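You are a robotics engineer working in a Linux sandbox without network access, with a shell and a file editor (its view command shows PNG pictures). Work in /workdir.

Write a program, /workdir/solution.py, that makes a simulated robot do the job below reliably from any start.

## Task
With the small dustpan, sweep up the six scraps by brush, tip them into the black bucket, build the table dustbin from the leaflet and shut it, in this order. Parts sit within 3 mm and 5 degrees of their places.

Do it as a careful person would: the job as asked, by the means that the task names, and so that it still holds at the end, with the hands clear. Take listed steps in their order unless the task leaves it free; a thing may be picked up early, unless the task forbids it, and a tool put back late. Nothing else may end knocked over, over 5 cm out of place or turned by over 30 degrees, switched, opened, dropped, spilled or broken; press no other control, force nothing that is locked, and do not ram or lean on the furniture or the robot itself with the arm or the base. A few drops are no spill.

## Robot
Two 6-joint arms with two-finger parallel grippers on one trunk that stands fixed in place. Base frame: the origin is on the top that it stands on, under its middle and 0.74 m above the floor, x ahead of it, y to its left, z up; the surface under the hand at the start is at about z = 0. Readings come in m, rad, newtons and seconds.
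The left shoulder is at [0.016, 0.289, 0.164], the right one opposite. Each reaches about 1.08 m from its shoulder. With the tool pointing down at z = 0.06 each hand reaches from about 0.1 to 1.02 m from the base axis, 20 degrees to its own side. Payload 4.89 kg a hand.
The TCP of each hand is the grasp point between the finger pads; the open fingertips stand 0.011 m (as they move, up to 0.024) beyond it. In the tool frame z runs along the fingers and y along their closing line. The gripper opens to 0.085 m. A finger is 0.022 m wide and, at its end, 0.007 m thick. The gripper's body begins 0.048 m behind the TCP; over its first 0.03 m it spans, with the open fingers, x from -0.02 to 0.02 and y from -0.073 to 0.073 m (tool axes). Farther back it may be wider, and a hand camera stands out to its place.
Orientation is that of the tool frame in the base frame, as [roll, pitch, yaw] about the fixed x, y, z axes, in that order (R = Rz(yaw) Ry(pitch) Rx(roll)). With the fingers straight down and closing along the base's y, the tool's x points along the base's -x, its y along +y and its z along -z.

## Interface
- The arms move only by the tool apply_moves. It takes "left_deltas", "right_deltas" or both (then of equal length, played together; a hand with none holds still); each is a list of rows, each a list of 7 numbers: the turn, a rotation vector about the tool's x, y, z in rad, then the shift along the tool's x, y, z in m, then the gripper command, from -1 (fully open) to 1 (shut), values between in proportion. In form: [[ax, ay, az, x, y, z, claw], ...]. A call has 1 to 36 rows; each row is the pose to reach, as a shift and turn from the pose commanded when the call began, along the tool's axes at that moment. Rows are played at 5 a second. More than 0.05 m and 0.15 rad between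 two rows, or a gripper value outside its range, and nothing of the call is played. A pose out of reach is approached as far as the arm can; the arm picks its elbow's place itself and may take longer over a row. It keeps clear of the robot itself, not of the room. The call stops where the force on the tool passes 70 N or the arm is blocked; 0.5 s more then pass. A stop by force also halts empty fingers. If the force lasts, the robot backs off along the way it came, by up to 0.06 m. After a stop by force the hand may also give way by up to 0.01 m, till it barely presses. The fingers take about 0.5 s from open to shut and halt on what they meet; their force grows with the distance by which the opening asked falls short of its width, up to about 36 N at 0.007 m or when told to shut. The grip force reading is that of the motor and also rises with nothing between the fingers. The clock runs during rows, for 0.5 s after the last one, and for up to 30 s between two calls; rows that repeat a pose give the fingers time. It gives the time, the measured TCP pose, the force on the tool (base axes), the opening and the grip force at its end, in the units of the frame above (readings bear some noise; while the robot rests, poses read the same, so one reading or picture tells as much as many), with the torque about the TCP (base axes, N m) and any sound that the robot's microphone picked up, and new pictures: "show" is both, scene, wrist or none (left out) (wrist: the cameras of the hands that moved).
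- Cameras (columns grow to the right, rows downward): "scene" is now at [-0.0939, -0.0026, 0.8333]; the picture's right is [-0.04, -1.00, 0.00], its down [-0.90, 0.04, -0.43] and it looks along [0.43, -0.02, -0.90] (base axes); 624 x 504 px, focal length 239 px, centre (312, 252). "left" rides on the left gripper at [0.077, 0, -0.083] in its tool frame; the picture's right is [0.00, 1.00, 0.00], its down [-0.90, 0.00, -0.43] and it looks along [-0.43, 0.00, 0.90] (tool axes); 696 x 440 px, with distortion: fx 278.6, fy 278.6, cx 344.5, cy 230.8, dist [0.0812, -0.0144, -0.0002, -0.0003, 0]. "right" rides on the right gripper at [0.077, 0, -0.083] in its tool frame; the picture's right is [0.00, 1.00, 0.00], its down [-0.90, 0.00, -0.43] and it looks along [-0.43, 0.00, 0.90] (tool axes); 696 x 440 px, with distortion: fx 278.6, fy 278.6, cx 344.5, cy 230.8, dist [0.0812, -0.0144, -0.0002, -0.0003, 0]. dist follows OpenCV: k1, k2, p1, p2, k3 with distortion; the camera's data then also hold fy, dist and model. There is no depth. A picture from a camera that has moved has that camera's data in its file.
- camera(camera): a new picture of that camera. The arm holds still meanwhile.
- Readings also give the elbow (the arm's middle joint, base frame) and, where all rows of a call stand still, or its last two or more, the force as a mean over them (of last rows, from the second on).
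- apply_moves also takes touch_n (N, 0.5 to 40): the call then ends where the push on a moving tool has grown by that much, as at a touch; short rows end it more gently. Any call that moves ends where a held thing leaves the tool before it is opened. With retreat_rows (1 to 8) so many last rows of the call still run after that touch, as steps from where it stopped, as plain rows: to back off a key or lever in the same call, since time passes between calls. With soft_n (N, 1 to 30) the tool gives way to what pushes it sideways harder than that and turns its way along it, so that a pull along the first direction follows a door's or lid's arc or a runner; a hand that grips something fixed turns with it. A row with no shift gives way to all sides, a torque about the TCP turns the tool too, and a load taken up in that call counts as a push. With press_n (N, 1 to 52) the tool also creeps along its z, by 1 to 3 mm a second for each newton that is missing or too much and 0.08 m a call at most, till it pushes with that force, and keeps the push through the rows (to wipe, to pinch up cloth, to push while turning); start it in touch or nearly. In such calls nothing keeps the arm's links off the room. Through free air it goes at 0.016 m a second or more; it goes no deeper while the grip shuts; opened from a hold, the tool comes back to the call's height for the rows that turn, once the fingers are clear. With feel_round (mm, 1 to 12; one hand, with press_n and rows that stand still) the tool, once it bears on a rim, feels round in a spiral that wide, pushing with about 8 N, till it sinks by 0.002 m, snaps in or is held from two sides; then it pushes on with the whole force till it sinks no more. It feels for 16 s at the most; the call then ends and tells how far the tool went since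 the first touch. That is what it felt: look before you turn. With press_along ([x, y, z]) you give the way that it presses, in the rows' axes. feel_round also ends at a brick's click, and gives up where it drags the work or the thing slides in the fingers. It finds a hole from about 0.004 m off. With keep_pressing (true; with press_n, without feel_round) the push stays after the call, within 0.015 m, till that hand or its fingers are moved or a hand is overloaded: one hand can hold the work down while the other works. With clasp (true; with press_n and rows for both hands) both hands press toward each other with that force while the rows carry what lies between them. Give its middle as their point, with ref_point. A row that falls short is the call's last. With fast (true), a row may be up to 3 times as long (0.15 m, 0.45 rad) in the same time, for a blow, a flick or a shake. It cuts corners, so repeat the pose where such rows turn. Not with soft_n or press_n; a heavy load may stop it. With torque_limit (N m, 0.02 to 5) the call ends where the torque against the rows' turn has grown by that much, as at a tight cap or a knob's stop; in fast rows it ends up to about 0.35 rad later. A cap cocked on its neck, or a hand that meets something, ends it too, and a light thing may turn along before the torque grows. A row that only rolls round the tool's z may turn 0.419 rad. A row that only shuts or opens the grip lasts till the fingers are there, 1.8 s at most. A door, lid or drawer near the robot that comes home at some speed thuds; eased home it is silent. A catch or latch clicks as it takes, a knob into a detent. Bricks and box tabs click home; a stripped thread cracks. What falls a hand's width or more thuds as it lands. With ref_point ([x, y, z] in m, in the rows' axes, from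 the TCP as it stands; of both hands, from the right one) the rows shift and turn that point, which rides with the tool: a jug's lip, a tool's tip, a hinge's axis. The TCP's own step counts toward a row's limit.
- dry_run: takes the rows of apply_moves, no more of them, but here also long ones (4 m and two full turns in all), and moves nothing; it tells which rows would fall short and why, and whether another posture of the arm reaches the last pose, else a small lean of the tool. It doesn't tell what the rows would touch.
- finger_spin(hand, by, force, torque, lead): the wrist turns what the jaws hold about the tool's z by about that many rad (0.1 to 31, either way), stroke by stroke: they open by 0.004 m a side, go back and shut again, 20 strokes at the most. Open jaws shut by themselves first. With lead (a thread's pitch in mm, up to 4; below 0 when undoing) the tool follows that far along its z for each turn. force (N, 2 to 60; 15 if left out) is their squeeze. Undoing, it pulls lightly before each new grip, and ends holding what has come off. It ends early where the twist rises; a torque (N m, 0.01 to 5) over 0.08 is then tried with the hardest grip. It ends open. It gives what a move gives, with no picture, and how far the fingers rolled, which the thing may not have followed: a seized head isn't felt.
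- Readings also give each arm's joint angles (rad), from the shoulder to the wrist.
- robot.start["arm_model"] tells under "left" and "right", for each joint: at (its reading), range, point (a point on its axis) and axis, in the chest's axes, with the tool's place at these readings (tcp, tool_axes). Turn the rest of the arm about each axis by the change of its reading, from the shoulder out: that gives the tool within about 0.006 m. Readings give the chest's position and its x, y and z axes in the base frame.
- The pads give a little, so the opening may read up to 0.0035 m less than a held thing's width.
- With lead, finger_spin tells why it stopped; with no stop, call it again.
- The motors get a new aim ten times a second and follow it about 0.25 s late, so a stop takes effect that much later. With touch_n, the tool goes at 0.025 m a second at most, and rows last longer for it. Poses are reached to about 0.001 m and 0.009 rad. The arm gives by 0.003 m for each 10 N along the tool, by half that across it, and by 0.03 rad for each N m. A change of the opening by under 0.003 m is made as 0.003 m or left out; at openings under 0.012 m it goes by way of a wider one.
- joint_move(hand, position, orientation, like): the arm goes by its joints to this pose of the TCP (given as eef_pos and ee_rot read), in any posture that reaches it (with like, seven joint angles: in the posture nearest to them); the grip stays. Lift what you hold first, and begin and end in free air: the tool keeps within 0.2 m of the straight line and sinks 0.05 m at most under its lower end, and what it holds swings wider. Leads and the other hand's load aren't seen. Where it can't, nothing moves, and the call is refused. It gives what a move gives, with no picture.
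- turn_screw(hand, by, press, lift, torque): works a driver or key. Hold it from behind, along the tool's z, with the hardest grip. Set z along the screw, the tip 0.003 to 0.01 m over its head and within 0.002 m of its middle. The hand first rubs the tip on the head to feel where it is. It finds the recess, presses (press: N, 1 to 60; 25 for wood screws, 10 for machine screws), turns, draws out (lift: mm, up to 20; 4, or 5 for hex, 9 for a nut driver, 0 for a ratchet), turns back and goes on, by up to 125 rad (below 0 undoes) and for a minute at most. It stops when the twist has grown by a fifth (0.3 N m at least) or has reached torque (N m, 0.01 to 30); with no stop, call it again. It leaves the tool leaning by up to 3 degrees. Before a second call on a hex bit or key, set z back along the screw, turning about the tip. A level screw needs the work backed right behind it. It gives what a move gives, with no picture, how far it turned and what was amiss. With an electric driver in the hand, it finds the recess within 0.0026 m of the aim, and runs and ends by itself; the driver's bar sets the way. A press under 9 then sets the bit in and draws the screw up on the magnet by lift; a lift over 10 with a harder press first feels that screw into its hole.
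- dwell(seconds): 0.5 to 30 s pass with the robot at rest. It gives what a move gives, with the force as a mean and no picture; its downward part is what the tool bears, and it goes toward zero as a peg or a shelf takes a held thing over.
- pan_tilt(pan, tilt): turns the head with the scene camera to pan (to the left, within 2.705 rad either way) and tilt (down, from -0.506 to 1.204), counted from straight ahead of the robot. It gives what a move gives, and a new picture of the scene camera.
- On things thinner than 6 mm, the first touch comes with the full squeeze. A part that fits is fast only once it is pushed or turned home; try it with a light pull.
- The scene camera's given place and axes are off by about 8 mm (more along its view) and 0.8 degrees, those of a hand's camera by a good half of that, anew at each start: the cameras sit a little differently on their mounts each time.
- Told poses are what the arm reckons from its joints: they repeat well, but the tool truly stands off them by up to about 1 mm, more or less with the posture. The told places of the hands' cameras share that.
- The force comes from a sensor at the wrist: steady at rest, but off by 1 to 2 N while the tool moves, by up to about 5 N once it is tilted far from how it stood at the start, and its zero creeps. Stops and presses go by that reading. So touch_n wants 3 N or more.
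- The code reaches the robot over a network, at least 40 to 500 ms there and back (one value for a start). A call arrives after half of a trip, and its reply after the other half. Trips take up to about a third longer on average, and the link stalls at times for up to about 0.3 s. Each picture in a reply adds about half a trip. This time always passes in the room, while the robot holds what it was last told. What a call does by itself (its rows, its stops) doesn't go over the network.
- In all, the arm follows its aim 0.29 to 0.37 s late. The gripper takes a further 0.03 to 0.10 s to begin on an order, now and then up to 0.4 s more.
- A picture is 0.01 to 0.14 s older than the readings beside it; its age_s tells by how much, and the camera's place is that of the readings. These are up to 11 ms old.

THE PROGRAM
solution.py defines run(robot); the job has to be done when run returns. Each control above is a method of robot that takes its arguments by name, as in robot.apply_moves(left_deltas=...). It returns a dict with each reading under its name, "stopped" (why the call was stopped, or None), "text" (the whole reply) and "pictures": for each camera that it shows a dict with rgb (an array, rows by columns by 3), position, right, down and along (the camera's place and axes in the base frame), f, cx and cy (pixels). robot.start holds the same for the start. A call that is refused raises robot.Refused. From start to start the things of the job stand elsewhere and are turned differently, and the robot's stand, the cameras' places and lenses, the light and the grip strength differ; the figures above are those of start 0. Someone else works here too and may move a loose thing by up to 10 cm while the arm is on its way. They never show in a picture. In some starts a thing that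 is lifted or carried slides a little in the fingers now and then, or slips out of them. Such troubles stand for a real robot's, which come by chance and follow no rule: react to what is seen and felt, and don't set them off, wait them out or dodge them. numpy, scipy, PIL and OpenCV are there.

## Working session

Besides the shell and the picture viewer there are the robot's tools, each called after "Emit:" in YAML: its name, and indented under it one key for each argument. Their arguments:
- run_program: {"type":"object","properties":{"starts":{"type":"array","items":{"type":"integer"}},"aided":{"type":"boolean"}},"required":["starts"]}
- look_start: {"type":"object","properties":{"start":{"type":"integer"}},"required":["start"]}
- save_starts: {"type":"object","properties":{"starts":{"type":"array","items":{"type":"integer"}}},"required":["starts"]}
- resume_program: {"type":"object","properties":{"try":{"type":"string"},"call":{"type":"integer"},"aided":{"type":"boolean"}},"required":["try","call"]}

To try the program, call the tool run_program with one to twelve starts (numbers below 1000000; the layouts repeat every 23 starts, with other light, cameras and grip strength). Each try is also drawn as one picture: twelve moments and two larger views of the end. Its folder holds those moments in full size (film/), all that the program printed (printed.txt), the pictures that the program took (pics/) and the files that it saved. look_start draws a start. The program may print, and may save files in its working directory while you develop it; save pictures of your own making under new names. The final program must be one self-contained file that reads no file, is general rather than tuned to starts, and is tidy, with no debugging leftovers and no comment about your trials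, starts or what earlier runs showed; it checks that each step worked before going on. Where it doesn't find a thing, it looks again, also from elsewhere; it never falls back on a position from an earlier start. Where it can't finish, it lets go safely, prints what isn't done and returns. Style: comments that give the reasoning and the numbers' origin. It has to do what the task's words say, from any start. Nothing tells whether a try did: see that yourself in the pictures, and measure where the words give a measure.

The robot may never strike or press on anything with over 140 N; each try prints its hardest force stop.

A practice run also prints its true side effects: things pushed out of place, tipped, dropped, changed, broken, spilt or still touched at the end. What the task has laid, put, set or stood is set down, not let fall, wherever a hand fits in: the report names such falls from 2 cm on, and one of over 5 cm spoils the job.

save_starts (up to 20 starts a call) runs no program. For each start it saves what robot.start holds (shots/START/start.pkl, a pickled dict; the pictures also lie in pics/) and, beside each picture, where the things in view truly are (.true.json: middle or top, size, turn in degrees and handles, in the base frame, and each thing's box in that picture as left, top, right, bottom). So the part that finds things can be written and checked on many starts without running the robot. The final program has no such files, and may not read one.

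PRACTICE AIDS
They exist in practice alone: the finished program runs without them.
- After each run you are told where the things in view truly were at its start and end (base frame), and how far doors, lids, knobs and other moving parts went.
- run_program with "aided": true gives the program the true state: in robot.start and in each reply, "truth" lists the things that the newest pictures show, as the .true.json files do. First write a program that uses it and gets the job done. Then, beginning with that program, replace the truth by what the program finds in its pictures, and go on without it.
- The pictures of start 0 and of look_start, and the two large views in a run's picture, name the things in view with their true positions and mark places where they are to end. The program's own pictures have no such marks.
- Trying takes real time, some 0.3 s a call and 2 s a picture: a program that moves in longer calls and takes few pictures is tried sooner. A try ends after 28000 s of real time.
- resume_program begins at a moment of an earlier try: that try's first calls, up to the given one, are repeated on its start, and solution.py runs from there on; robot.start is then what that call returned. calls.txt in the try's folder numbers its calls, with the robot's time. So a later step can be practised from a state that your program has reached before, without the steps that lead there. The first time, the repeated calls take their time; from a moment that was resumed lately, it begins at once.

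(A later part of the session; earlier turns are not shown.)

```bash
cd /workdir && cat src/50_sight.py src/56_grasps.py src/41_parts.py
```

```text
# ---------------------------------------------------------------------------------------
# Things and pictures.
# ---------------------------------------------------------------------------------------

class Thing:
    """A shape at a pose. Riders are the things that move with it."""

    def __init__(self, name, shape, pose=None):
        self.name, self.shape, self.pose = name, shape, pose
        self.riders = []
        self.loose = name in KINDS      # it lies about and may be moved, by the robot or by someone else

    def group(self):
        return [self] + [thing for rider in self.riders for thing in rider.group()]

    def move(self, motion):
        for thing in self.group():
            thing.pose = motion @ thing.pose

    def put(self, pose):
        if self.pose is None:
            self.pose = np.eye(4)
        self.move(pose @ inverse(self.pose))

    def middle(self):
        return apply(self.pose, self.shape.middle)

    def lowest(self):
        return apply(self.pose, self.shape.skin)[:, 2].min()

    def twin(self, pose=None):
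        """A copy without riders, which stays where it is put."""
        return Thing(self.name, self.shape, (self.pose if pose is None else pose).copy())

    def points(self):
        """Points about 10 mm apart all over the thing and its riders."""
        points = np.concatenate([apply(thing.pose, thing.shape.skin) for thing in self.group()])
        own = apply(inverse(self.pose), points)
        return points[np.unique(np.rint(own / 0.008), axis=0, return_index=True)[1]]

    def distance(self, points):
        return self.shape.distance(apply(inverse(self.pose), points))

    def room(self, points):
        """How far points lie, seen from above, from the box round the thing."""
        corners = apply(self.pose, self.shape.skin)[:, :2] @ turn(z=yaw_of(self.pose))[:2, :2]
        middle, half = (corners.max(0) + corners.min(0)) / 2, np.ptp(corners, axis=0) / 2
        return outside(*np.moveaxis(np.abs(points[..., :2] @ turn(z=yaw_of(self.pose))[:2, :2] - middle) - half, -1, 0))


def distance_to(things, points, within):
    """Distance of points (..., xyz) from the nearest thing, exact up to the given distance."""
    flat_points = points.reshape(-1, 3)
    least = np.full(len(flat_points), within, "f4")
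    for thing in things:
        local = (flat_points - thing.pose[:3, 3]) @ thing.pose[:3, :3]
        near = np.flatnonzero(((local > thing.shape.low - within) & (local < thing.shape.high + within)).all(1))
        if len(near):
            least[near] = np.minimum(least[near], thing.shape.distance(local[near]))
    return least.reshape(points.shape[:-1])


def hidden(points, eye, things):
    """Which of the points the things hide from an eye; found by stepping along the rays."""
    length = norm(eye - points)
    rays = (eye - points) / length[:, None]
    result = np.zeros(len(points), bool)
    for thing in things:
        along = dot(thing.middle() - points, rays)
        chord = np.sqrt(np.maximum(thing.shape.radius ** 2 - dot(thing.middle() - points, thing.middle() - points) + along ** 2, 0))
        at, end = np.maximum(along - chord, 1.2 * MM), np.minimum(along + chord, length)
        start, way = apply(inverse(thing.pose), points), rays @ thing.pose[:3, :3]
        for count in range(30):
            live = np.flatnonzero((at < end) & ~result)
            if not len(live):
                break
            gap = thing.shape.distance(start[live] + at[live, None] * way[live])
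            result[live] = gap < -0.05 * MM
            at[live] += np.maximum(gap, min(0.6 + 0.3 * count, 2.5) * MM)
    return result


def shaded(points, eye, balls):
    """Which of the points the balls (x, y, z, radius) hide from an eye."""
    length, centres = norm(points - eye)[:, None], balls[:, :3] - eye
    along = (points - eye) @ centres.T / length
    return ((dot(centres, centres) - along ** 2 < balls[:, 3] ** 2) & (along > 0) & (along < length)).any(1)


class View:
    """A picture with its camera (x right, y down, z along), the fingers in front of it and the
    balls (x, y, z, radius) round the rest of the robot."""

    def __init__(self, picture, camera, fingers, body):
        self.rgb, self.camera, self.fingers, self.body = picture["rgb"], camera, [fingers], body
        self.lens = np.array([[picture["f"], 0, picture["cx"]], [0, picture.get("fy", picture["f"]), picture["cy"]], [0, 0, 1]])
        self.bend = np.array(picture.get("dist", [0.0] * 5), float)

    def tones(self):
        """Brightness and two colour axes as logarithms, so that shade changes only the first."""
        red, green, blue = cv2.split(np.log(cv2.GaussianBlur(self.rgb.astype("f4"), (0, 0), 0.7) + 12))
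        return cv2.merge([(red + 2 * green + blue) / 4, red - green, (red + green) / 2 - blue])

    def free(self):
        """The pixels that the fingers leave free, with 8 px to spare."""
        coarse = np.stack(np.meshgrid(*(np.arange(2, size, 4) for size in self.rgb.shape[1::-1])), -1)
        far = apply(self.camera, 0.25 * self.rays(coarse))
        covered = hidden(far, self.camera[:3, 3], self.fingers).reshape(coarse.shape[:2]).astype("u1")
        return 1 - cv2.resize(cv2.dilate(covered, np.ones((5, 5))), self.rgb.shape[1::-1])

    def bare(self):
        """The free pixels that show no other part of the robot either."""
        coarse = np.stack(np.meshgrid(*(np.arange(2, size, 4) for size in self.rgb.shape[1::-1])), -1)
        covered = shaded(apply(self.camera, self.rays(coarse)), self.camera[:3, 3], self.body + (0, 0, 0, 0.012))
        return self.free * (1 - cv2.resize(covered.reshape(coarse.shape[:2]).astype("u1"), self.rgb.shape[1::-1]))

    def table_tint(self):
        """Most of what lies before the robot at table height is bare table."""
        pixels = self.pixels(np.mgrid[0:0.6:0.01, -0.62:0.62:0.01, 0:1].T.reshape(-1, 3))
        columns, rows = pixels[self.inside(pixels)].astype(int).T
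        return np.median(self.tones[rows, columns, 1:][self.bare[rows, columns] > 0], 0)

    def pixels(self, points):
        """Where points show; those behind the camera get a place far outside the picture."""
        x, y, z = np.moveaxis((points - self.camera[:3, 3]) @ self.camera[:3, :3], -1, 0)
        x, y = x / np.maximum(z, 1e-4), y / np.maximum(z, 1e-4)
        k1, k2, p1, p2 = self.bend[:4]
        r2 = np.minimum(x * x + y * y, 3)
        gain = 1 + k1 * r2 + k2 * r2 * r2
        bent = np.stack([x * gain + 2 * p1 * x * y + p2 * (r2 + 2 * x * x), y * gain + p1 * (r2 + 2 * y * y) + 2 * p2 * x * y], -1)
        return np.where(z[..., None] > 0.01, bent * np.diag(self.lens)[:2] + self.lens[:2, 2], -1e4)

    def inside(self, pixels, border=4):
        return ((pixels > border) & (pixels < np.array(self.rgb.shape[1::-1]) - 1 - border)).all(-1)

    def rays(self, pixels):
        """Unit directions, in the camera's frame, through these pixels."""
        plane = cv2.undistortPoints(np.asarray(pixels, float).reshape(-1, 1, 2), self.lens, self.bend)[:, 0]
        rays = np.column_stack([plane, np.ones(len(plane))])
        return rays / norm(rays)[:, None]

    def edges(self, group, others):
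        """The points and directions of the group's edges that this view can see."""
        eye, points, tangents = self.camera[:3, 3], [], []
        for thing in group:
            point, normal = apply(thing.pose, thing.shape.points), thing.shape.normals @ thing.pose[:3, :3].T
            tangent = thing.shape.tangents @ thing.pose[:3, :3].T
            across = np.cross(tangent, eye - point)
            # A rounded corner makes an edge only where the ray grazes it (its lines are 8 degrees apart).
            keep = np.abs(dot(normal, eye - point)) < math.sin(4 * DEG) * norm(across)
            keep &= self.inside(self.pixels(point)) & (norm(across) > 0.25 * norm(eye - point))
            points.append(point[keep])
            tangents.append(tangent[keep])
        points, tangents = np.concatenate(points), np.concatenate(tangents)
        seen = ~hidden(points, eye, group + [thing for thing in others if thing not in group] + self.fingers)
        seen &= ~shaded(points, eye, self.body)
        return points[seen], tangents[seen]


def sample(image, pixels, order=cv2.INTER_LINEAR):
    return cv2.remap(image, pixels.astype("f4"), None, order, borderMode=cv2.BORDER_REPLICATE)


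PROFILE_STEP = 0.5    # pixels between the samples across an edge
FAINT_EDGE = 0.025    # the change of tone a pixel that counts half: some four times the grain


def edge_profiles(view, points, tangents, frame, reach):
    """For each edge point: the picture's edges across it, as weighted peaks, and how many
    pixels the point goes across its edge with each of the frame's six motions."""
    pixels = view.pixels(points)
    along = view.pixels(points + 1e-4 * tangents) - pixels
    along /= norm(along)[:, None] + 1e-12
    across = along[:, ::-1] * [1, -1]
    slope = np.stack([dot(view.pixels(points + 1e-4 * axis) - pixels, across) / 1e-4 for axis in frame[:3, :3].T], 1)
    levers = np.hstack([slope, np.cross(apply(inverse(frame), points), slope)])
    offsets = np.arange(-reach - 2, reach + 3) * PROFILE_STEP
    spots = pixels[:, None] + offsets[:, None] * across[:, None]
    tones = sum(sample(view.tones, spots + side * along[:, None], cv2.INTER_CUBIC) for side in (-1.2, 0, 1.2)) / 3
    change = norm(tones[:, 2:] - tones[:, :-2])
    before, here, after = change[:, :-2], change[:, 1:-1], change[:, 2:]
    weights = np.where((here > before) & (here >= after), here ** 2 / (here ** 2 + FAINT_EDGE ** 2), 0)
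    places = offsets[2:-2] + PROFILE_STEP * np.clip((after - before) / (2 * (2 * here - before - after) + 1e-9), -0.5, 0.5)
    return weights, places, levers


def best_motion(weights, places, levers, doubt, search):
    """The motion, in units of doubt, that lays the most edge points on edges of the picture:
    first by drawing many and narrowing down on the best, then by least squares."""
    levers, reach, rows = levers * doubt, weights.shape[1] // 2, np.arange(len(weights))
    motion, scatter = np.zeros(6), np.eye(6)
    for _ in range(6 if search else 0):
        blur = np.clip(0.3 * np.sqrt(np.mean(dot(levers @ scatter, levers @ scatter))), 0.6, 3.0)
        bell = -0.5 * (np.arange(-int(4 * blur), int(4 * blur) + 1)[None] * PROFILE_STEP / blur) ** 2
        worth = np.exp(ndimage.grey_dilation(np.log(weights + 1e-3), structure=bell, mode="nearest"))
        worth -= worth.mean(1, keepdims=True)
        worth[:, [0, -1]] = 0
        drawn = motion + RANDOM.standard_normal((400, 6)) @ scatter.T
        drawn[0] = motion
        some = rows[::1 + len(rows) // 500]
        column = np.clip(np.rint(drawn @ levers[some].T / PROFILE_STEP).astype(int) + reach, 0, 2 * reach)
        order = np.argsort(0.003 * dot(drawn, drawn) - worth[some, column].mean(1))
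        motion, elite = drawn[order[0]], drawn[order[:30]] - drawn[order[0]]
        scatter = np.linalg.cholesky(elite.T @ elite / len(elite) + 1e-6 * np.eye(6))
    for blur in (1.0, 0.8, 0.7, 0.6, 0.6):
        misses = places - (levers @ motion)[:, None]
        support = weights * np.exp(-0.5 * (misses / blur) ** 2)
        nearest = support.argmax(1)
        weight, miss = support[rows, nearest], misses[rows, nearest]
        # Neighbouring points err alike, so that ten of them count as one reading good to 0.5 px.
        normal = 0.4 * levers.T @ (weight[:, None] * levers) + np.eye(6)
        motion = motion + np.linalg.solve(normal, 0.4 * levers.T @ (weight * miss) - motion)
    return motion * doubt, weight


def traced(thing, view, others):
    """The edges of a thing that a picture confirms, moved to where it shows them, in the thing's frame."""
    points, tangents = view.edges(thing.group(), others)
    if not len(points):
        return points, tangents
    weights, places, levers = edge_profiles(view, points, tangents, np.eye(4), 8)
    support, slope = weights * np.exp(-0.5 * (places / 1.5) ** 2), levers[:, :3]
    points = points + slope * (places[np.arange(len(points)), support.argmax(1)] / dot(slope, slope))[:, None]
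    confirmed = support.max(1) > 0.4
    return apply(inverse(thing.pose), points[confirmed]), tangents[confirmed] @ thing.pose[:3, :3]


def fit(thing, views, others, doubt, frame=None, rounds=3, trace=None):
    """Moves a thing, with its riders, to where its edges (or its traced ones) lie on those of the
    pictures. The doubt tells how far off it may be along and about the frame's axes (upright at its
    middle, if none is given). Returns the share of its visible edges that were met, and their count."""
    frame = shift(*thing.middle()) if frame is None else frame
    doubt, share, count = np.array(doubt, float), 0.0, 0
    for number in range(rounds):
        seen = [(view, apply(thing.pose, trace[0]), trace[1] @ thing.pose[:3, :3].T) if trace else
                (view, *view.edges(thing.group(), others)) for view in views]
        seen = [entry for entry in seen if len(entry[1]) > 5]
        if not seen:
            return 0.0, 0
        nearest = min(norm(view.camera[:3, 3] - points).min() for view, points, _ in seen)
        swing_px = 280 / nearest * (doubt[:3].max() + thing.shape.radius * doubt[3:].max())
        reach = int(np.clip(2 * swing_px, 4, 40) / PROFILE_STEP)
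        found = [edge_profiles(view, points, tangents, frame, reach) for view, points, tangents in seen]
        motion, weight = best_motion(*(np.concatenate(part) for part in zip(*found)), doubt, search=number < 2)
        thing.move(frame @ nudge(motion) @ inverse(frame))
        frame = frame @ nudge(motion)
        doubt, share, count = doubt * 0.4, weight.mean(), len(weight)
    return share, count


# ---------------------------------------------------------------------------------------
# Grasps.
# ---------------------------------------------------------------------------------------

# The tool's pose in the thing's frame, the width between the pads, the opening with which the
# hand comes, and a cost: 0 for a grasp as good as can be, about 1 for a poor one.
Grasp = collections.namedtuple("Grasp", "pose width opening cost")
LEANS = np.array([0, -15, 15, -30, 30, -45, 45]) * DEG


def pinches(place, heading, width, depths, leans=LEANS, cost=0.0, slant=0.0):
    """Grasps from above at a place (mm), closing along the y of a frame turned by the heading.
    The fingertips go beyond the place by one of the depths (mm, the best first), and the hand
    leans about its closing line. Slant is the lean of the pinched wall itself."""
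    frame = shift(*np.array(place) * MM) @ turn(z=heading) @ turn(x=slant) @ DOWN
    return [Grasp(frame @ turn(y=lean) @ turn(z=flip) @ shift(z=depth * MM - tip_reach(width * MM)), width * MM,
                  (width + 2 * play) * MM, cost + 0.15 * rank + 0.3 * (play < 5))
            for rank, depth in enumerate(depths) for lean in leans for flip in (0, math.pi) for play in (6, 3.5)]


def wall_pinches(wide, deep, top, width, depths, offsets=(0,), **more):
    """Pinches of each wall of a tube, whose walls' middles lie wide and deep apart. The thing's
    weight twists a pinch that is off the middle of a wall."""
    return [grasp for quarter in range(4) for offset in offsets
            for grasp in pinches(apply(turn(z=quarter * math.pi / 2), (offset, (deep, wide)[quarter % 2] / 2, top)),
                                 quarter * math.pi / 2, width, depths, cost=abs(offset) / 150 + 0.1 * (quarter % 2), **more)]


def all_round(middle, width, frame=np.eye(4), cost=0.0, depths=(7, 2, -3), offsets=(0, -4, 4)):
    """Pinches across the y of a frame, from every side: for small things, which may lie anyhow."""
    return [grasp._replace(pose=shift(*np.array(middle) * MM) @ frame @ turn(y=angle) @ grasp.pose)
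            for angle in np.arange(0, 360, 15) * DEG for offset in offsets
            for grasp in pinches((offset, 0, 0), 0, width, depths, leans=(0,), cost=cost + abs(offset) / 30)]


def fitting(grasps, *things):
    """The grasps in which the hand, open or shut, presses into the things with nothing but its pads' faces."""
    poses = np.array([grasp.pose for grasp in grasps])
    fine = np.ones(len(grasps), bool)
    for gaps, spare in (([grasp.opening for grasp in grasps], 1.5 * MM), ([grasp.width for grasp in grasps], -0.8 * MM)):
        for back in (0, 0.012, 0.03) if spare > 0 else (0,):
            room = distance_to(things, carried(poses @ shift(z=-back), hand_balls(gaps)), 0.05) - HAND[:, 5]
            fine &= room.min(1) > spare
    return list(itertools.compress(grasps, fine))


@functools.cache
def grasps_of(name):
    """The widths are those that the fingers read on the parts."""
    across_x, across_z = turn(z=math.pi / 2), turn(x=math.pi / 2)
    thing = Thing(name, KINDS[name].shape, np.eye(4))
    if name == "collar":      # by a wall and the ledge above it, beside the tenons
        return fitting(wall_pinches(123, 103, 30, 15, (20, 15), (-24, 24, -30, 30)), thing, open_lid())
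    if name in TENONS:
        # On the bin a finger has no room behind the label, whose plate is wider than its body.
        # The other two can be taken by their whole length.
        middle, width, frame, cost = {"label": ((7, 0, 12), 42, np.eye(4), 0), "hook": ((8.5, 0, 15), 31, across_x, 0.5),
                                      "comb": ((7.5, 0, 15), 29, across_x, 0.5)}[name]
        wide = all_round(middle, width, frame, cost, (7, 3) if name == "label" else (4, 0), (0,))
        thickness = 16.6 if name == "label" else 14
        return fitting(wide + all_round((0, 0, 11), 30) + all_round((thickness / 2 - 7, 0, 11), thickness, across_x, 0.4)
                       + all_round((0, 0, 11), 22, across_z, 0.2), thing)
    return fitting({
        # Between its pockets the plinth has a block, which is over its middle.
        "plinth": lambda: pinches((0, 0, 20.5), math.pi / 2, 49, (6.5, 4.5), LEANS[:5]),
        # In its pocket a roll stands out by little more than half, so it is best held by its ends.
        "roll": lambda: (all_round((0, 0, 12.5), 60, depths=(1, -2), offsets=(0,))
                         + all_round((0, 0, 12.5), 25, across_x, 0.5, depths=(5,), offsets=(0,))),
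        "pod": lambda: [grasp for heading in np.arange(0, 180, 20) * DEG
                        for grasp in all_round((0, 0, 14), 28, turn(z=heading), depths=(2,), offsets=(0,))],
        # The shell's pinch takes in its flange; in the shell the bucket stands out by only 10 mm.
        "shell": lambda: wall_pinches(130.5, 110.5, 138, 6.5, (25,)),
        "bucket": lambda: wall_pinches(115, 95, 114, 3, (18, 8, 6), slant=-math.atan2(5, 114)),
        # The hoop droops out of a pinch that takes in less than two thirds of its height.
        "hoop": lambda: wall_pinches(124.3, 104.3, 12, 4.2, (8,), (0, -20, 20), leans=LEANS[:5]),
        # Where the pan's handle is out of reach, a wall will do; the fingers stay above the scraps.
        "pan": lambda: ([grasp for y in (120, 135) for grasp in pinches((0, y, 32), math.pi / 2, 17.5, (12,), cost=(y - 120) / 100)]
                        + [grasp for x in (-53.5, 53.5) for grasp in pinches((x, 66, 35), math.pi / 2, 3, (17,), cost=3)]),
        "brush": lambda: pinches((0, 0, 42), 0, 33.5, (10, 6)),
    }[name](), thing)


def open_lid():
    return Thing("lid", LID, HINGE @ turn(x=-LID_OPEN))


# The parts, measured in close pictures. Each has its origin in the middle of its foot.
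POCKET = 38.25      # from the plinth's middle to that of a roll's pocket, in mm
PLINTH = Shape([Prism(130, 110, 0, 12, corner=22), Prism(120, 100, 12, 22, corner=17, wall=4, taper=-1),
                Prism(112, 80, 12, 20.5, role="recess"), Prism(30, 30, 12, 20.5, corner=15, role="recess"),
                Prism(49, 80, 12, 20.5, role="plain")]
               + [prism for side in (-1, 1) for prism in (
                   Prism(27.5, 62, 12, 20.5, x=side * POCKET, role="recess"),
                   Prism(112, 9, 12, 20.5, y=side * 35.5, role="plain"), Prism(4, 80, 12, 20.5, x=side * 54, role="plain"))])
LYING = shift(z=0.0127) @ turn(x=math.pi / 2)
ROLL = Shape([Prism(25.6, 25.6, -half, half, corner=12.8, frame=LYING) for half in (30, 12.1)], step=0.002)     # with its band
POD = Shape([Prism(28, 28, 0.5, 23.4, corner=14, taper=0.5)], step=0.002)
SHELL = Shape([Prism(130, 110, 0, 138, corner=22, wall=3), Prism(137, 117, 124, 128, corner=25, wall=4),
               Prism(126, 106, 30, 34, corner=20, wall=12)], step=0.006)
BUCKET = Shape([Prism(118, 98, 0, 114, corner=17, wall=3, taper=5), Prism(106, 86, 0, 3, corner=10, role="plain"),
                Prism(104, 84, 0, 3, corner=9, role="recess")], step=0.006)
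HOOP = Shape([Prism(128.5, 108.5, 0, 12, corner=22, wall=4.2)])
# The collar's hinge is on its +y side. The tenons are named after the clips that go on them,
# as the leaflet's view from the front has them; a clip's +x points away from the bin.
TENONS = {"hook": flat(-0.084, 0, math.pi), "comb": flat(0.084, 0, 0), "label": flat(0, -0.076, -math.pi / 2)}
COLLAR = Shape([Prism(138, 118, 0, 26, corner=25, wall=3), Prism(134, 114, 26, 30, corner=23, wall=13, taper=-2)]
               + [Prism(26, 35, 2, 5, x=-4, frame=frame) for frame in TENONS.values()]
               + [Prism(3.5, 16, 5, 20.5, taper=-1, frame=frame) for frame in TENONS.values()]
               + [Prism(12, 8, 30, 36, x=x, y=54, role="plain") for x in (-36, 36)])
HINGE = shift(0, 0.054, 0.032)
LID_OPEN = 95.5 * DEG
LID = Shape([Prism(124, 101, -2, 1, y=-52.5, corner=18), Prism(36, 18, -2, 1, y=-112)], step=0.006)
CLIP = [Prism(14, 30, 0, 22), Prism(8.5, 20, -1, 0, frame=turn(x=math.pi), role="recess")]     # with its slot
COMB = Shape(CLIP + [Prism(15, 2.8, 13.5, 21.5, x=14.5, y=y) for y in np.linspace(-13.5, 13.5, 6)], step=0.002)
HOOK = Shape(CLIP + [Prism(17, 5, 13.5, 17, x=15.5, y=y) for y in (-11, 11)]
             + [Prism(4, 5, 17, 24, x=22, y=y) for y in (-11, 11)], step=0.002)
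LABEL = Shape(CLIP + [Prism(2.6, 42, 2, 22, x=8.3)], [[(-7, -15, 16.5), (-7, 15, 16.5)]], step=0.002)
# The dustpan's origin is the middle of its lip, and its handle points along +y.
SLOPE = shift(0, 0.055, 0.034) @ turn(x=math.atan2(28, 52))
PAN = Shape([Prism(110, 81, 0, 3, y=60.5, role="plain"), Prism(110, 3, 0, 40, y=99.5, role="plain"),
             Prism(110, 20, -0.5, 0, y=10.5, frame=turn(x=0.14), role="plain"), Prism(17.5, 68, 25.5, 38, y=135, corner=2)]
            + [prism for x in (-53.5, 53.5) for prism in (
                Prism(3, 46, 0, 35, x=x, y=78, role="plain"), Prism(3, 27, 0, 20, x=x, y=42, role="plain"),
                Prism(3, 57, -6, 0, x=x, y=-28.5, frame=SLOPE, role="plain"))],
            mirrored([(0, 0, 0), (55, 0, 0), (55, 101, 0), (0, 101, 0)])
            + mirrored([(55, 3, 6), (55, 55, 34), (55, 101, 40), (0, 101, 40)])
            + mirrored([(52, 3, 6), (52, 55, 34), (52, 98, 40), (0, 98, 40)])
            + mirrored([(0, 20, 3), (52, 20, 3), (52, 98, 3), (0, 98, 3)])
            + mirrored([(55, 101, 0), (55, 101, 40)]))
BRUSH = Shape([Prism(84, 33.5, 31, 51.5, corner=4), Prism(77, 28, 0, 31, taper=1)], step=0.003)
SCRAP = Shape([Prism(22, 22, 0, 13, corner=11)])
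# The table has walls 15 mm behind its far and left edges; the arms keep off as if they stood at the edges.
TABLE, WALLS = (Shape([Prism(800, 1300, -20, 0, role="recess"), Prism(200, 1600, 0, 1000, x=500 + behind, role="plain"),
                       Prism(1200, 200, 0, 1000, y=750 + behind, role="plain")], step=0.012) for behind in (15, 0))
# The leaflet stands like a tent, with its printed side toward -x.
LEAFLET = Shape([Prism(20, 420, -280, 0, x=side * -10, frame=shift(z=0.265) @ turn(y=-side * 0.345), role="plain")
                 for side in (-1, 1)] + [Prism(204, 440, -3, -2, role="plain")],
                [[(-96, -210, 0), (-96, 210, 0), (0, 210, 265), (0, -210, 265), (-96, -210, 0)]], step=0.008)


def gripper_shape(gap):
    """What the hand's own camera sees of the fingers: the pads and the links behind them."""
    tip, face = tip_reach(gap) / MM, gap / 2 / MM
    return Shape([Prism(wide, deep, tip - back, tip - front, y=side * (face + off + deep / 2), role="plain")
                  for side in (-1, 1) for wide, deep, back, front, off in
                  ((23, 8.5, 39, -0.5, -0.3), (18, 12, 45, 4, 4), (30, 22, 70, 30, 3), (42, 50, 100, 42, 6))])
```

```bash
cd /workdir && cat dev/x_log.py; cat dev/r.sh; cat dev/lk.py; cat dev/st.py; cat dev/all.sh
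```

```text
# ---- development wrapper: logging, snapshots, resume ----
import time as _time, pickle as _pickle, os as _os, traceback as _tb, json as _json
_LOG=open('log.txt','w',buffering=1); _S=dict(calls=0,depth=0,t=0.0,truth={},t0=_time.time(),pics=0)
def L(*a): print(f"[{_S['calls']:4d} {_S['t']:5.0f}]"+' '*_S['depth'],*a,file=_LOG)
_print=print
def print(*a,**k):
    if 'file' not in k: L('PRINT',*a)
    if 'file' in k or not str(a[0]).startswith('Trouble'): _print(*a,**k)
class _Proxy:
    def __init__(s,r): s.r=r; s.start=r.start; s.Refused=r.Refused
    def __getattr__(s,n):
        f=getattr(s.r,n)
        def g(**k):
            if _S['t']>_S.get('cap',1e9): _S['cap']=1e9; raise Stuck('TIME CAP')
            _S['calls']+=1; out=f(**k)
            if n=='dry_run':
                if 'would' in out['text']: L('DRY',out['text'][:230].replace('\n',' '))
                return out
            pass; _S['t']=out.get('t',_S['t']) or _S['t']
            if n=='camera':
                _S['pics']+=1
                _S['truth']=out.get('truth') or []
            if out.get('stopped') and 'as much as was asked' not in out['stopped']: L('STOPPED',out['stopped'][:200])
            _S['text']=out.get('text',''); _S['last']=k
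            if out.get('heard'): L('HEARD',out['heard'])
            if 'press_n' in k: L('press',k['press_n'],*[f"{h} z{out[h+'_eef_pos'][2]:.4f} F{np.round(out[h+'_force'],0)}" for h in HANDS])
            return out
        return g
_TN={'bin plinth':'plinth','bin shell':'shell','black bucket':'bucket','liner hoop':'hoop','lid collar':'collar','small dustpan':'pan','hand brush':'brush','small bag roll':'roll','charcoal pod':'pod','brush comb':'comb','brush hook':'hook','label clip':'label'}
def P(p): return f"({p[0,3]*1000:.1f} {p[1,3]*1000:.1f} {p[2,3]*1000:.1f} y{yaw_of(p)/DEG:.0f} t{tilt_of(p)/DEG:.1f})"
def _true(thing):
    c=[t for t in _S['truth'] if _TN.get(t['name'])==thing.name]
    if not c: return ''
    pts=np.concatenate([apply(t.pose,t.shape.skin) for t in (thing.group() if thing.name=='collar' else [thing])])
    t=min(c,key=lambda t:norm(np.array(t['centre'])-thing.middle()))
    return f" | true-mid {np.round((np.array(t['centre'])-thing.middle())*1000,0)} y{t['yaw']} t{t['tilt']}"
def _d(a):
    if isinstance(a,Thing): return a.name
    if isinstance(a,Way): return f"<{a.hand} w{a.grasp.width*1000:.0f} c{a.cost:.2f} at{np.round(a.grasp.pose[:3,3]*1000)} lean{lean_of(a.track.poses[-1]@a.grasp.pose)/DEG:.0f}>"
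    if isinstance(a,Track): return 'to'+P(a.poses[-1])
    if isinstance(a,np.ndarray): return P(a) if a.shape==(4,4) else str(np.round(a,3)) if a.size<5 else ''
    if isinstance(a,(str,int,float,bool,np.bool_)): return str(round(a,3) if isinstance(a,float) else a)
    return ''
def _dump(job,name,a,k):
    T=[]; SN={id(v):n for n,v in globals().items() if isinstance(v,Shape)}
    def enc(x):
        if isinstance(x,Thing):
            if not any(x is t for t in T): T.append(x)
            return ('@T',[x is t for t in T].index(True))
        if isinstance(x,tuple) and hasattr(x,'_fields'): return ('@N',type(x).__name__,[enc(v) for v in x])
        if isinstance(x,(list,tuple)): return ('@L',type(x).__name__,[enc(v) for v in x])
        if isinstance(x,dict): return ('@D',[(enc(a),enc(b)) for a,b in x.items() if not (isinstance(a,str) and a in ('robot','pictures','truth'))])
        return x if isinstance(x,(np.ndarray,np.generic,int,float,str,bool)) else None
    d=dict(job=enc(vars(job)),name=name,a=enc(a),k=enc(k)); d['T']=[]
    for t in T: d['T'].append((t.name,SN.get(id(t.shape)),t.pose,t.loose,enc(t.riders)))
    f=f"at{_S['calls']}_{name}.pkl"
    if not _os.path.exists(f): _pickle.dump(d,open(f,'wb'))
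def _wrap(cls,name,after=None,quiet=False):
    f=getattr(cls,name)
    def g(self,*a,**k):
        if not quiet: L(name,*filter(None,map(_d,a))); _S['depth']+=1
        try: r=f(self,*a,**k)
        except Exception as e:
            if not getattr(e,'logged',0): _dump(self,name,a,k)
            if not getattr(e,'logged',0): e.logged=1; L('RAISE',type(e).__name__,e,'in',name); 'short' in str(e) and L('TEXT',[l[:200] for l in _S['text'].split('\n') if 'row' in l or 'reach' in l],*[f"{h} {P(self.pose(h))} q{np.round(self.reading[h+'_joint angles'],2)}" for h in HANDS])
            raise
        finally:
            if not quiet: _S['depth']-=1
        if after: after(self,r,*a)
        return r
    setattr(cls,name,g)
_fit=fit; _last=[0,0]
def fit(*a,**k):
    r=_fit(*a,**k); _last[:]=r; _fits.append(r); return r
_locate=locate
def locate(t,c,o):
    r=_locate(t,c,o); L('locate',t.name,np.round(r,2),P(t.pose),_true(t)); return r
_fu=Watcher.follow_up
def _follow_up(self,t,views,doubt,frame=None,**k):
    b=t.pose.copy(); m=t.middle(); r=_fu(self,t,views,doubt,frame,**k)
    L(f"fu {t.name} pic{_S['pics']} {'' if r else 'NOT '}{_last[0]:.2f}/{_last[1]} d{np.round((t.middle()-m)*1000,1)} {apart(b,t.pose)[1]/DEG:.1f}deg",P(t.pose),_true(t)); return r
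Watcher.follow_up=_follow_up
for _n in 'survey find inspect lose scan'.split(): _wrap(Watcher,_n)
for _n in 'pick put bring put_aside put_back'.split(): _wrap(Handler,_n)
for _n in 'set_up brush_in tip'.split(): _wrap(Sweeper,_n)
for _n in 'seat press shut_lid'.split(): _wrap(Builder,_n)
_wrap(Sweeper,'stroke',lambda s,r,*a:L('stroke',r),True)
_LK=[]; _look=Watcher.look
def _look2(self,hand):
    things=[(t.name,t.pose.copy(),[self.things.index(r) for r in t.riders]) for t in self.things]
    v=_look(self,hand); _LK.append(dict(pic=_S['pics'],hand=hand,camera=v.camera,fingers=v.fingers[0].pose,gap=self.gap(hand),body=v.body,lens=v.lens,bend=v.bend,things=things,
        load=self.things.index(self.load[hand]) if self.load[hand] else None,truth=_S['truth'],sum=int(v.rgb.sum())))
    with open('looks.pkl','ab') as f: _pickle.dump(_LK.pop(),f)
    return v
Watcher.look=_look2
_cl=Handler.check_load; _fits=[]
def _check_load(s,h,view):
    del _fits[:]; t=s.load[h]; g=s.seen[h]
    try: _cl(s,h,view)
    finally:
        d=s.hold[h]@inverse(g.hold); m=apply(g.hold,t.shape.middle)
        L(f"hold {t.name} pic{_S['pics']}",*[f'{a:.2f}/{b}' for a,b in _fits],'SLID' if s.seen[h] is not g else '',f"d{np.round((apply(d,m)-m)*1000,1)} r{np.round(rotvec(d)/DEG,1)}",P(t.pose),_true(t))
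Handler.check_load=_check_load
_sg=Handler.sight
def _sight(s,view,base):
    del _fits[:]; b=base.pose.copy(); r=None
    try: r=_sg(s,view,base); return r
    finally:
        L("sight",*[f'{a:.2f}/{b}' for a,b in _fits],'SHOVED' if apart(b,base.pose)[0]>1e-5 else '',r is not None and f"d{np.round((r-b)[:2,3]*1000,1)} {apart(b,r)[1]/DEG:.1f}deg"+_true(base.twin(r)))
Handler.sight=_sight
_wrap(Sweeper,'pan_is_empty',lambda s,r,*a:L('pan empty',r,'pic',_S['pics']),True)
_wrap(Builder,'sits',lambda s,r,t,seat,*a:L('sits',r,'pic',_S['pics'],*[f'{a:.2f}/{b}' for a,b in _fits[-2:]],P(t.pose),_true(t),np.round(apply(inverse(s.named('plinth').pose@seat),t.middle())*1000-t.shape.middle*1000,1)),True)
_wrap(Sweeper,'look_for_scraps',lambda s,r,*a:L('scraps pic',_S['pics'],[tuple(int(v) for v in np.round(apply(inverse(a[2].pose) if len(a)>2 else np.eye(4),x.pose[:3,3])[:2]*1000)) for x in s.scraps()]),True)
_wrap(Builder,'choose_site',lambda s,r,*a:L('site',P(r[0]),[t.name for t in r[1]]),True)
_wrap(Rig,'feel',lambda s,r,h,goal,*a:L('feel',h,r,'left',np.round(((goal-s.pose(h))@(s.hold[h] if s.load[h] else np.eye(4)))[:3,3]*1000,1),'F',np.round(s.reading[h+'_force'],0)),True)
_wrap(Rig,'grip',lambda s,r,h,gap:gap==0 and s.grasp is not None and L('grip',h,round(r*1000,1)),True)
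_wrap(Mover,'travel',None,True); _wrap(Handler,'take',None,True)
_SH={'leaflet':LEAFLET,'table':WALLS,'lid':LID,'scrap':SCRAP}
def _snap(job,step):
    T=job.things; ix=lambda ts:[T.index(t) for t in ts]
    tw=lambda t:(t.name,t.pose)
    _pickle.dump(dict(step=step,calls=_S['calls'],pics=_S['pics'],things=[(t.name,t.pose,t.loose,ix(t.riders)) for t in T],mount=job.mount,mount_error=job.mount_error,claw=job.claw,
        clicked=ix(job.clicked),missing=ix(job.missing),inspected=ix(job.inspected),homes=[(T.index(t),p) for t,p in job.homes.items()],reserved={k:[tw(t) for t in v] for k,v in job.reserved.items() if isinstance(k,str)}),open(f'snap{step}.pkl','wb'))
def _restore(job,path):
    d=_pickle.load(open(path,'rb'))
    mk=lambda n,p:Thing(n,_SH[n] if n in _SH else KINDS[n].shape if n in KINDS else Shape([Prism(200,180,0,150)]),p)
    T=job.things=[mk(n,p) for n,p,_,_ in d['things']]
    for t,(_,_,loose,r) in zip(T,d['things']): t.loose=loose; t.riders=[T[i] for i in r]
    job.table=job.named('table'); job.mount,job.mount_error,job.claw=d['mount'],d['mount_error'],d['claw']
    job.clicked=[T[i] for i in d.get('clicked',[])]; job.missing=[T[i] for i in d['missing']]; job.inspected=[T[i] for i in d['inspected']]; job.homes={T[i]:p for i,p in d['homes']}
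    job.reserved={k:[mk(*t) for t in v] for k,v in d['reserved'].items()}; _S['calls']=d['calls']; _S['pics']=d['pics']
    return d['step']
def run(robot):
    cfg=_json.load(open('/workdir/dev/cfg.json')); px=_Proxy(robot)
    if robot.start['t']>0: cfg=cfg.get('resume',cfg)
    _S['cap']=robot.start['t']+cfg.get('cap',4000)
    if robot.start['t']>0:
        px.start=dict(robot.start,pictures={h:dict(position=[0,0,0],right=[1,0,0],down=[0,1,0],along=[0,0,1]) for h in HANDS})
    job=Builder(px); first=_restore(job,cfg['snap']) if cfg.get('snap') else 0
    if cfg.get('exp'):
        try: exec(open(cfg['exp']).read(),dict(globals(),job=job,cfg=cfg))
        except Exception: L(_tb.format_exc())
        if not cfg.get('go'): return
    try:
        for i,(what,step) in enumerate(steps_of(job).items()):
            if i<first or i in cfg.get('skip',[]): continue
            if i>cfg.get('last',99): break
            if i: _snap(job,i)
            L(f'==== {i} {what} (real {_time.time()-_S["t0"]:.0f}s)'); job.persist(lambda _:step(),2)
    except (Trouble,Stuck) as e: print('Stopped:',e)
    except Exception: L(_tb.format_exc()); print('CRASH')
    job.stand_clear(); L(f'END real {_time.time()-_S["t0"]:.0f}s cpu {_time.process_time():.0f} rss {__import__("resource").getrusage(0).ru_maxrss//1000}')
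r () { W=${4:-150} ./lg ${RUN:-$(ls runs | tail -1 | cut -c1-3)}_start$1 | awk -F'[][ ]+' -v a=$2 -v b=$3 '$2>=a && $2<=b' | grep -v "RAISE\|\] lose\|\] find" | sed 's/^\[ *\([0-9]*\) *[0-9]*\]/\1/' | uniq; echo; }
import sys,glob,json,pickle; sys.path.insert(0,'/workdir/dev')
from lib import *
SH={'unseen':SCRAP,'leaflet':LEAFLET,'table':WALLS,'lid':LID,'scrap':SCRAP}
TN={'bin plinth':'plinth','bin shell':'shell','black bucket':'bucket','liner hoop':'hoop','lid collar':'collar','small dustpan':'pan','hand brush':'brush','small bag roll':'roll','charcoal pod':'pod','brush comb':'comb','brush hook':'hook','label clip':'label'}
def looks(run):
    run=sorted(glob.glob("/workdir/runs/%s*"%run))[0 if "start" in run else -1]; out=[]
    with open(run+'/looks.pkl','rb') as f:
        while True:
            try: out.append(pickle.load(f))
            except EOFError: break
    F=[f for f in sorted(glob.glob(run+'/pics/*.png'),key=lambda f:int(f.split('/')[-1].split('_')[0])) if not f.split('/')[-1].startswith('000')]
    for d,f in zip(out[::-1],F[::-1]): d['file']=f
    if glob.glob(run+'/snap1.pkl'):
        e=pickle.load(open(run+'/snap1.pkl','rb'))['mount_error']
        for d in out:
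            if d['things'][0][0]=='unseen': d['camera']=d['camera']@e[d['hand']]
    return {d['pic']:d for d in out}
def view_of(d):
    p=json.load(open(d['file'][:-3]+'json')); p['rgb']=cv2.imread(d['file'])[...,::-1].copy()
    v=View(p,d['camera'],Thing('f',gripper_shape(d['gap']),d['fingers']),d['body'])
    T=[Thing(n,SH[n] if n in SH else KINDS[n].shape,p.copy()) for n,p,_ in d['things']]
    for t,(_,_,r) in zip(T,d['things']): t.riders=[T[i] for i in r]
    return v,T
def true_mid(d,t):
    c=[x for x in d['truth'] if TN.get(x['name'])==t.name]
    return min(c,key=lambda x:norm(np.array(x['centre'])-t.middle())) if c else None
def draw(v,things,centre,half=110,zoom=3,gamma=0.6,others=()):
    im=cv2.resize((255*(v.rgb[...,::-1]/255.)**gamma).astype('u1'),None,fx=zoom,fy=zoom,interpolation=cv2.INTER_CUBIC)
    for t,c in things:
        pts,_=v.edges([t],[x for x,_ in things if x.name!=t.name]+[o for o in others if o.name!='table'])
        for u in (v.pixels(pts)+0.5)*zoom-0.5: cv2.circle(im,tuple(np.rint(u).astype(int)),1,c,-1)
    u=(v.pixels(centre)*zoom).astype(int); H=half*zoom; im=cv2.copyMakeBorder(im,H,H,H,H,cv2.BORDER_CONSTANT)
    return im[u[1]:u[1]+2*H,u[0]:u[0]+2*H]
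# a Builder in the state of a recorded look
from lk import *
import fake
def state(run,pic,snap=None):
    LK=looks(run); d=LK[pic]; v,T=view_of(d); r=fake.Robot(0); j=Builder(r); j.things=T; j.table=j.named('table')
    for t in j.named('plinth').group()*bool(j.named('plinth').riders): t.loose=False
    for h in HANDS:
        p=next((LK[k]['fingers'] for k in sorted(LK,reverse=True) if k<=pic and LK[k]['hand']==h and k==pic),WAITING[h])
        r.r[h+'_eef_pos']=p[:3,3]; r.r[h+'_ee_rot']=Rotation.from_matrix(p[:3,:3]).as_euler('xyz')
    j.reading=r.r; return j,v,d

def load(run,tag):
    import lib
    f=glob.glob(f'/workdir/runs/{run}/at{tag}*.pkl')[0]; d=pickle.load(open(f,'rb'))
    T=[Thing(n,getattr(lib,s) if s else Shape([Prism(200,180,0,150)]),p) for n,s,p,_,_ in d['T']]
    def dec(x):
        if not isinstance(x,tuple): return x
        if x[0]=='@T': return T[x[1]]
        if x[0]=='@N': return getattr(lib,x[1])(*map(dec,x[2]))
        if x[0]=='@L': return (list if x[1]=='list' else tuple)(map(dec,x[2]))
        return {dec(a):dec(b) for a,b in x[1]}
    for t,(_,_,_,loose,r) in zip(T,d['T']): t.loose=loose; t.riders=dec(r)
    r=fake.Robot(0); j=fake.Job(r,0); vars(j).update(dec(d['job'])); r.r=j.reading; j.true=np.array([t.pose[:3,3] for t in j.scraps()]).reshape(-1,3)
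    for h in HANDS: r.width[h]=j.gap(h) if j.load[h] else 0
    return j,d['name'],dec(d['a']),dec(d['k'])
#!/bin/bash
export OMP_NUM_THREADS=1 OPENBLAS_NUM_THREADS=1; cd /workdir/dev; mkdir -p out
echo ${@:-$(seq 0 22)} | tr ' ' '\n' | xargs -P2 -I{} sh -c 'timeout 500 python3 fake.py {} > out/{}.txt 2>&1'
for n in ${@:-$(seq 0 22)}; do uniq out/$n.txt; done | cut -c1-420
```

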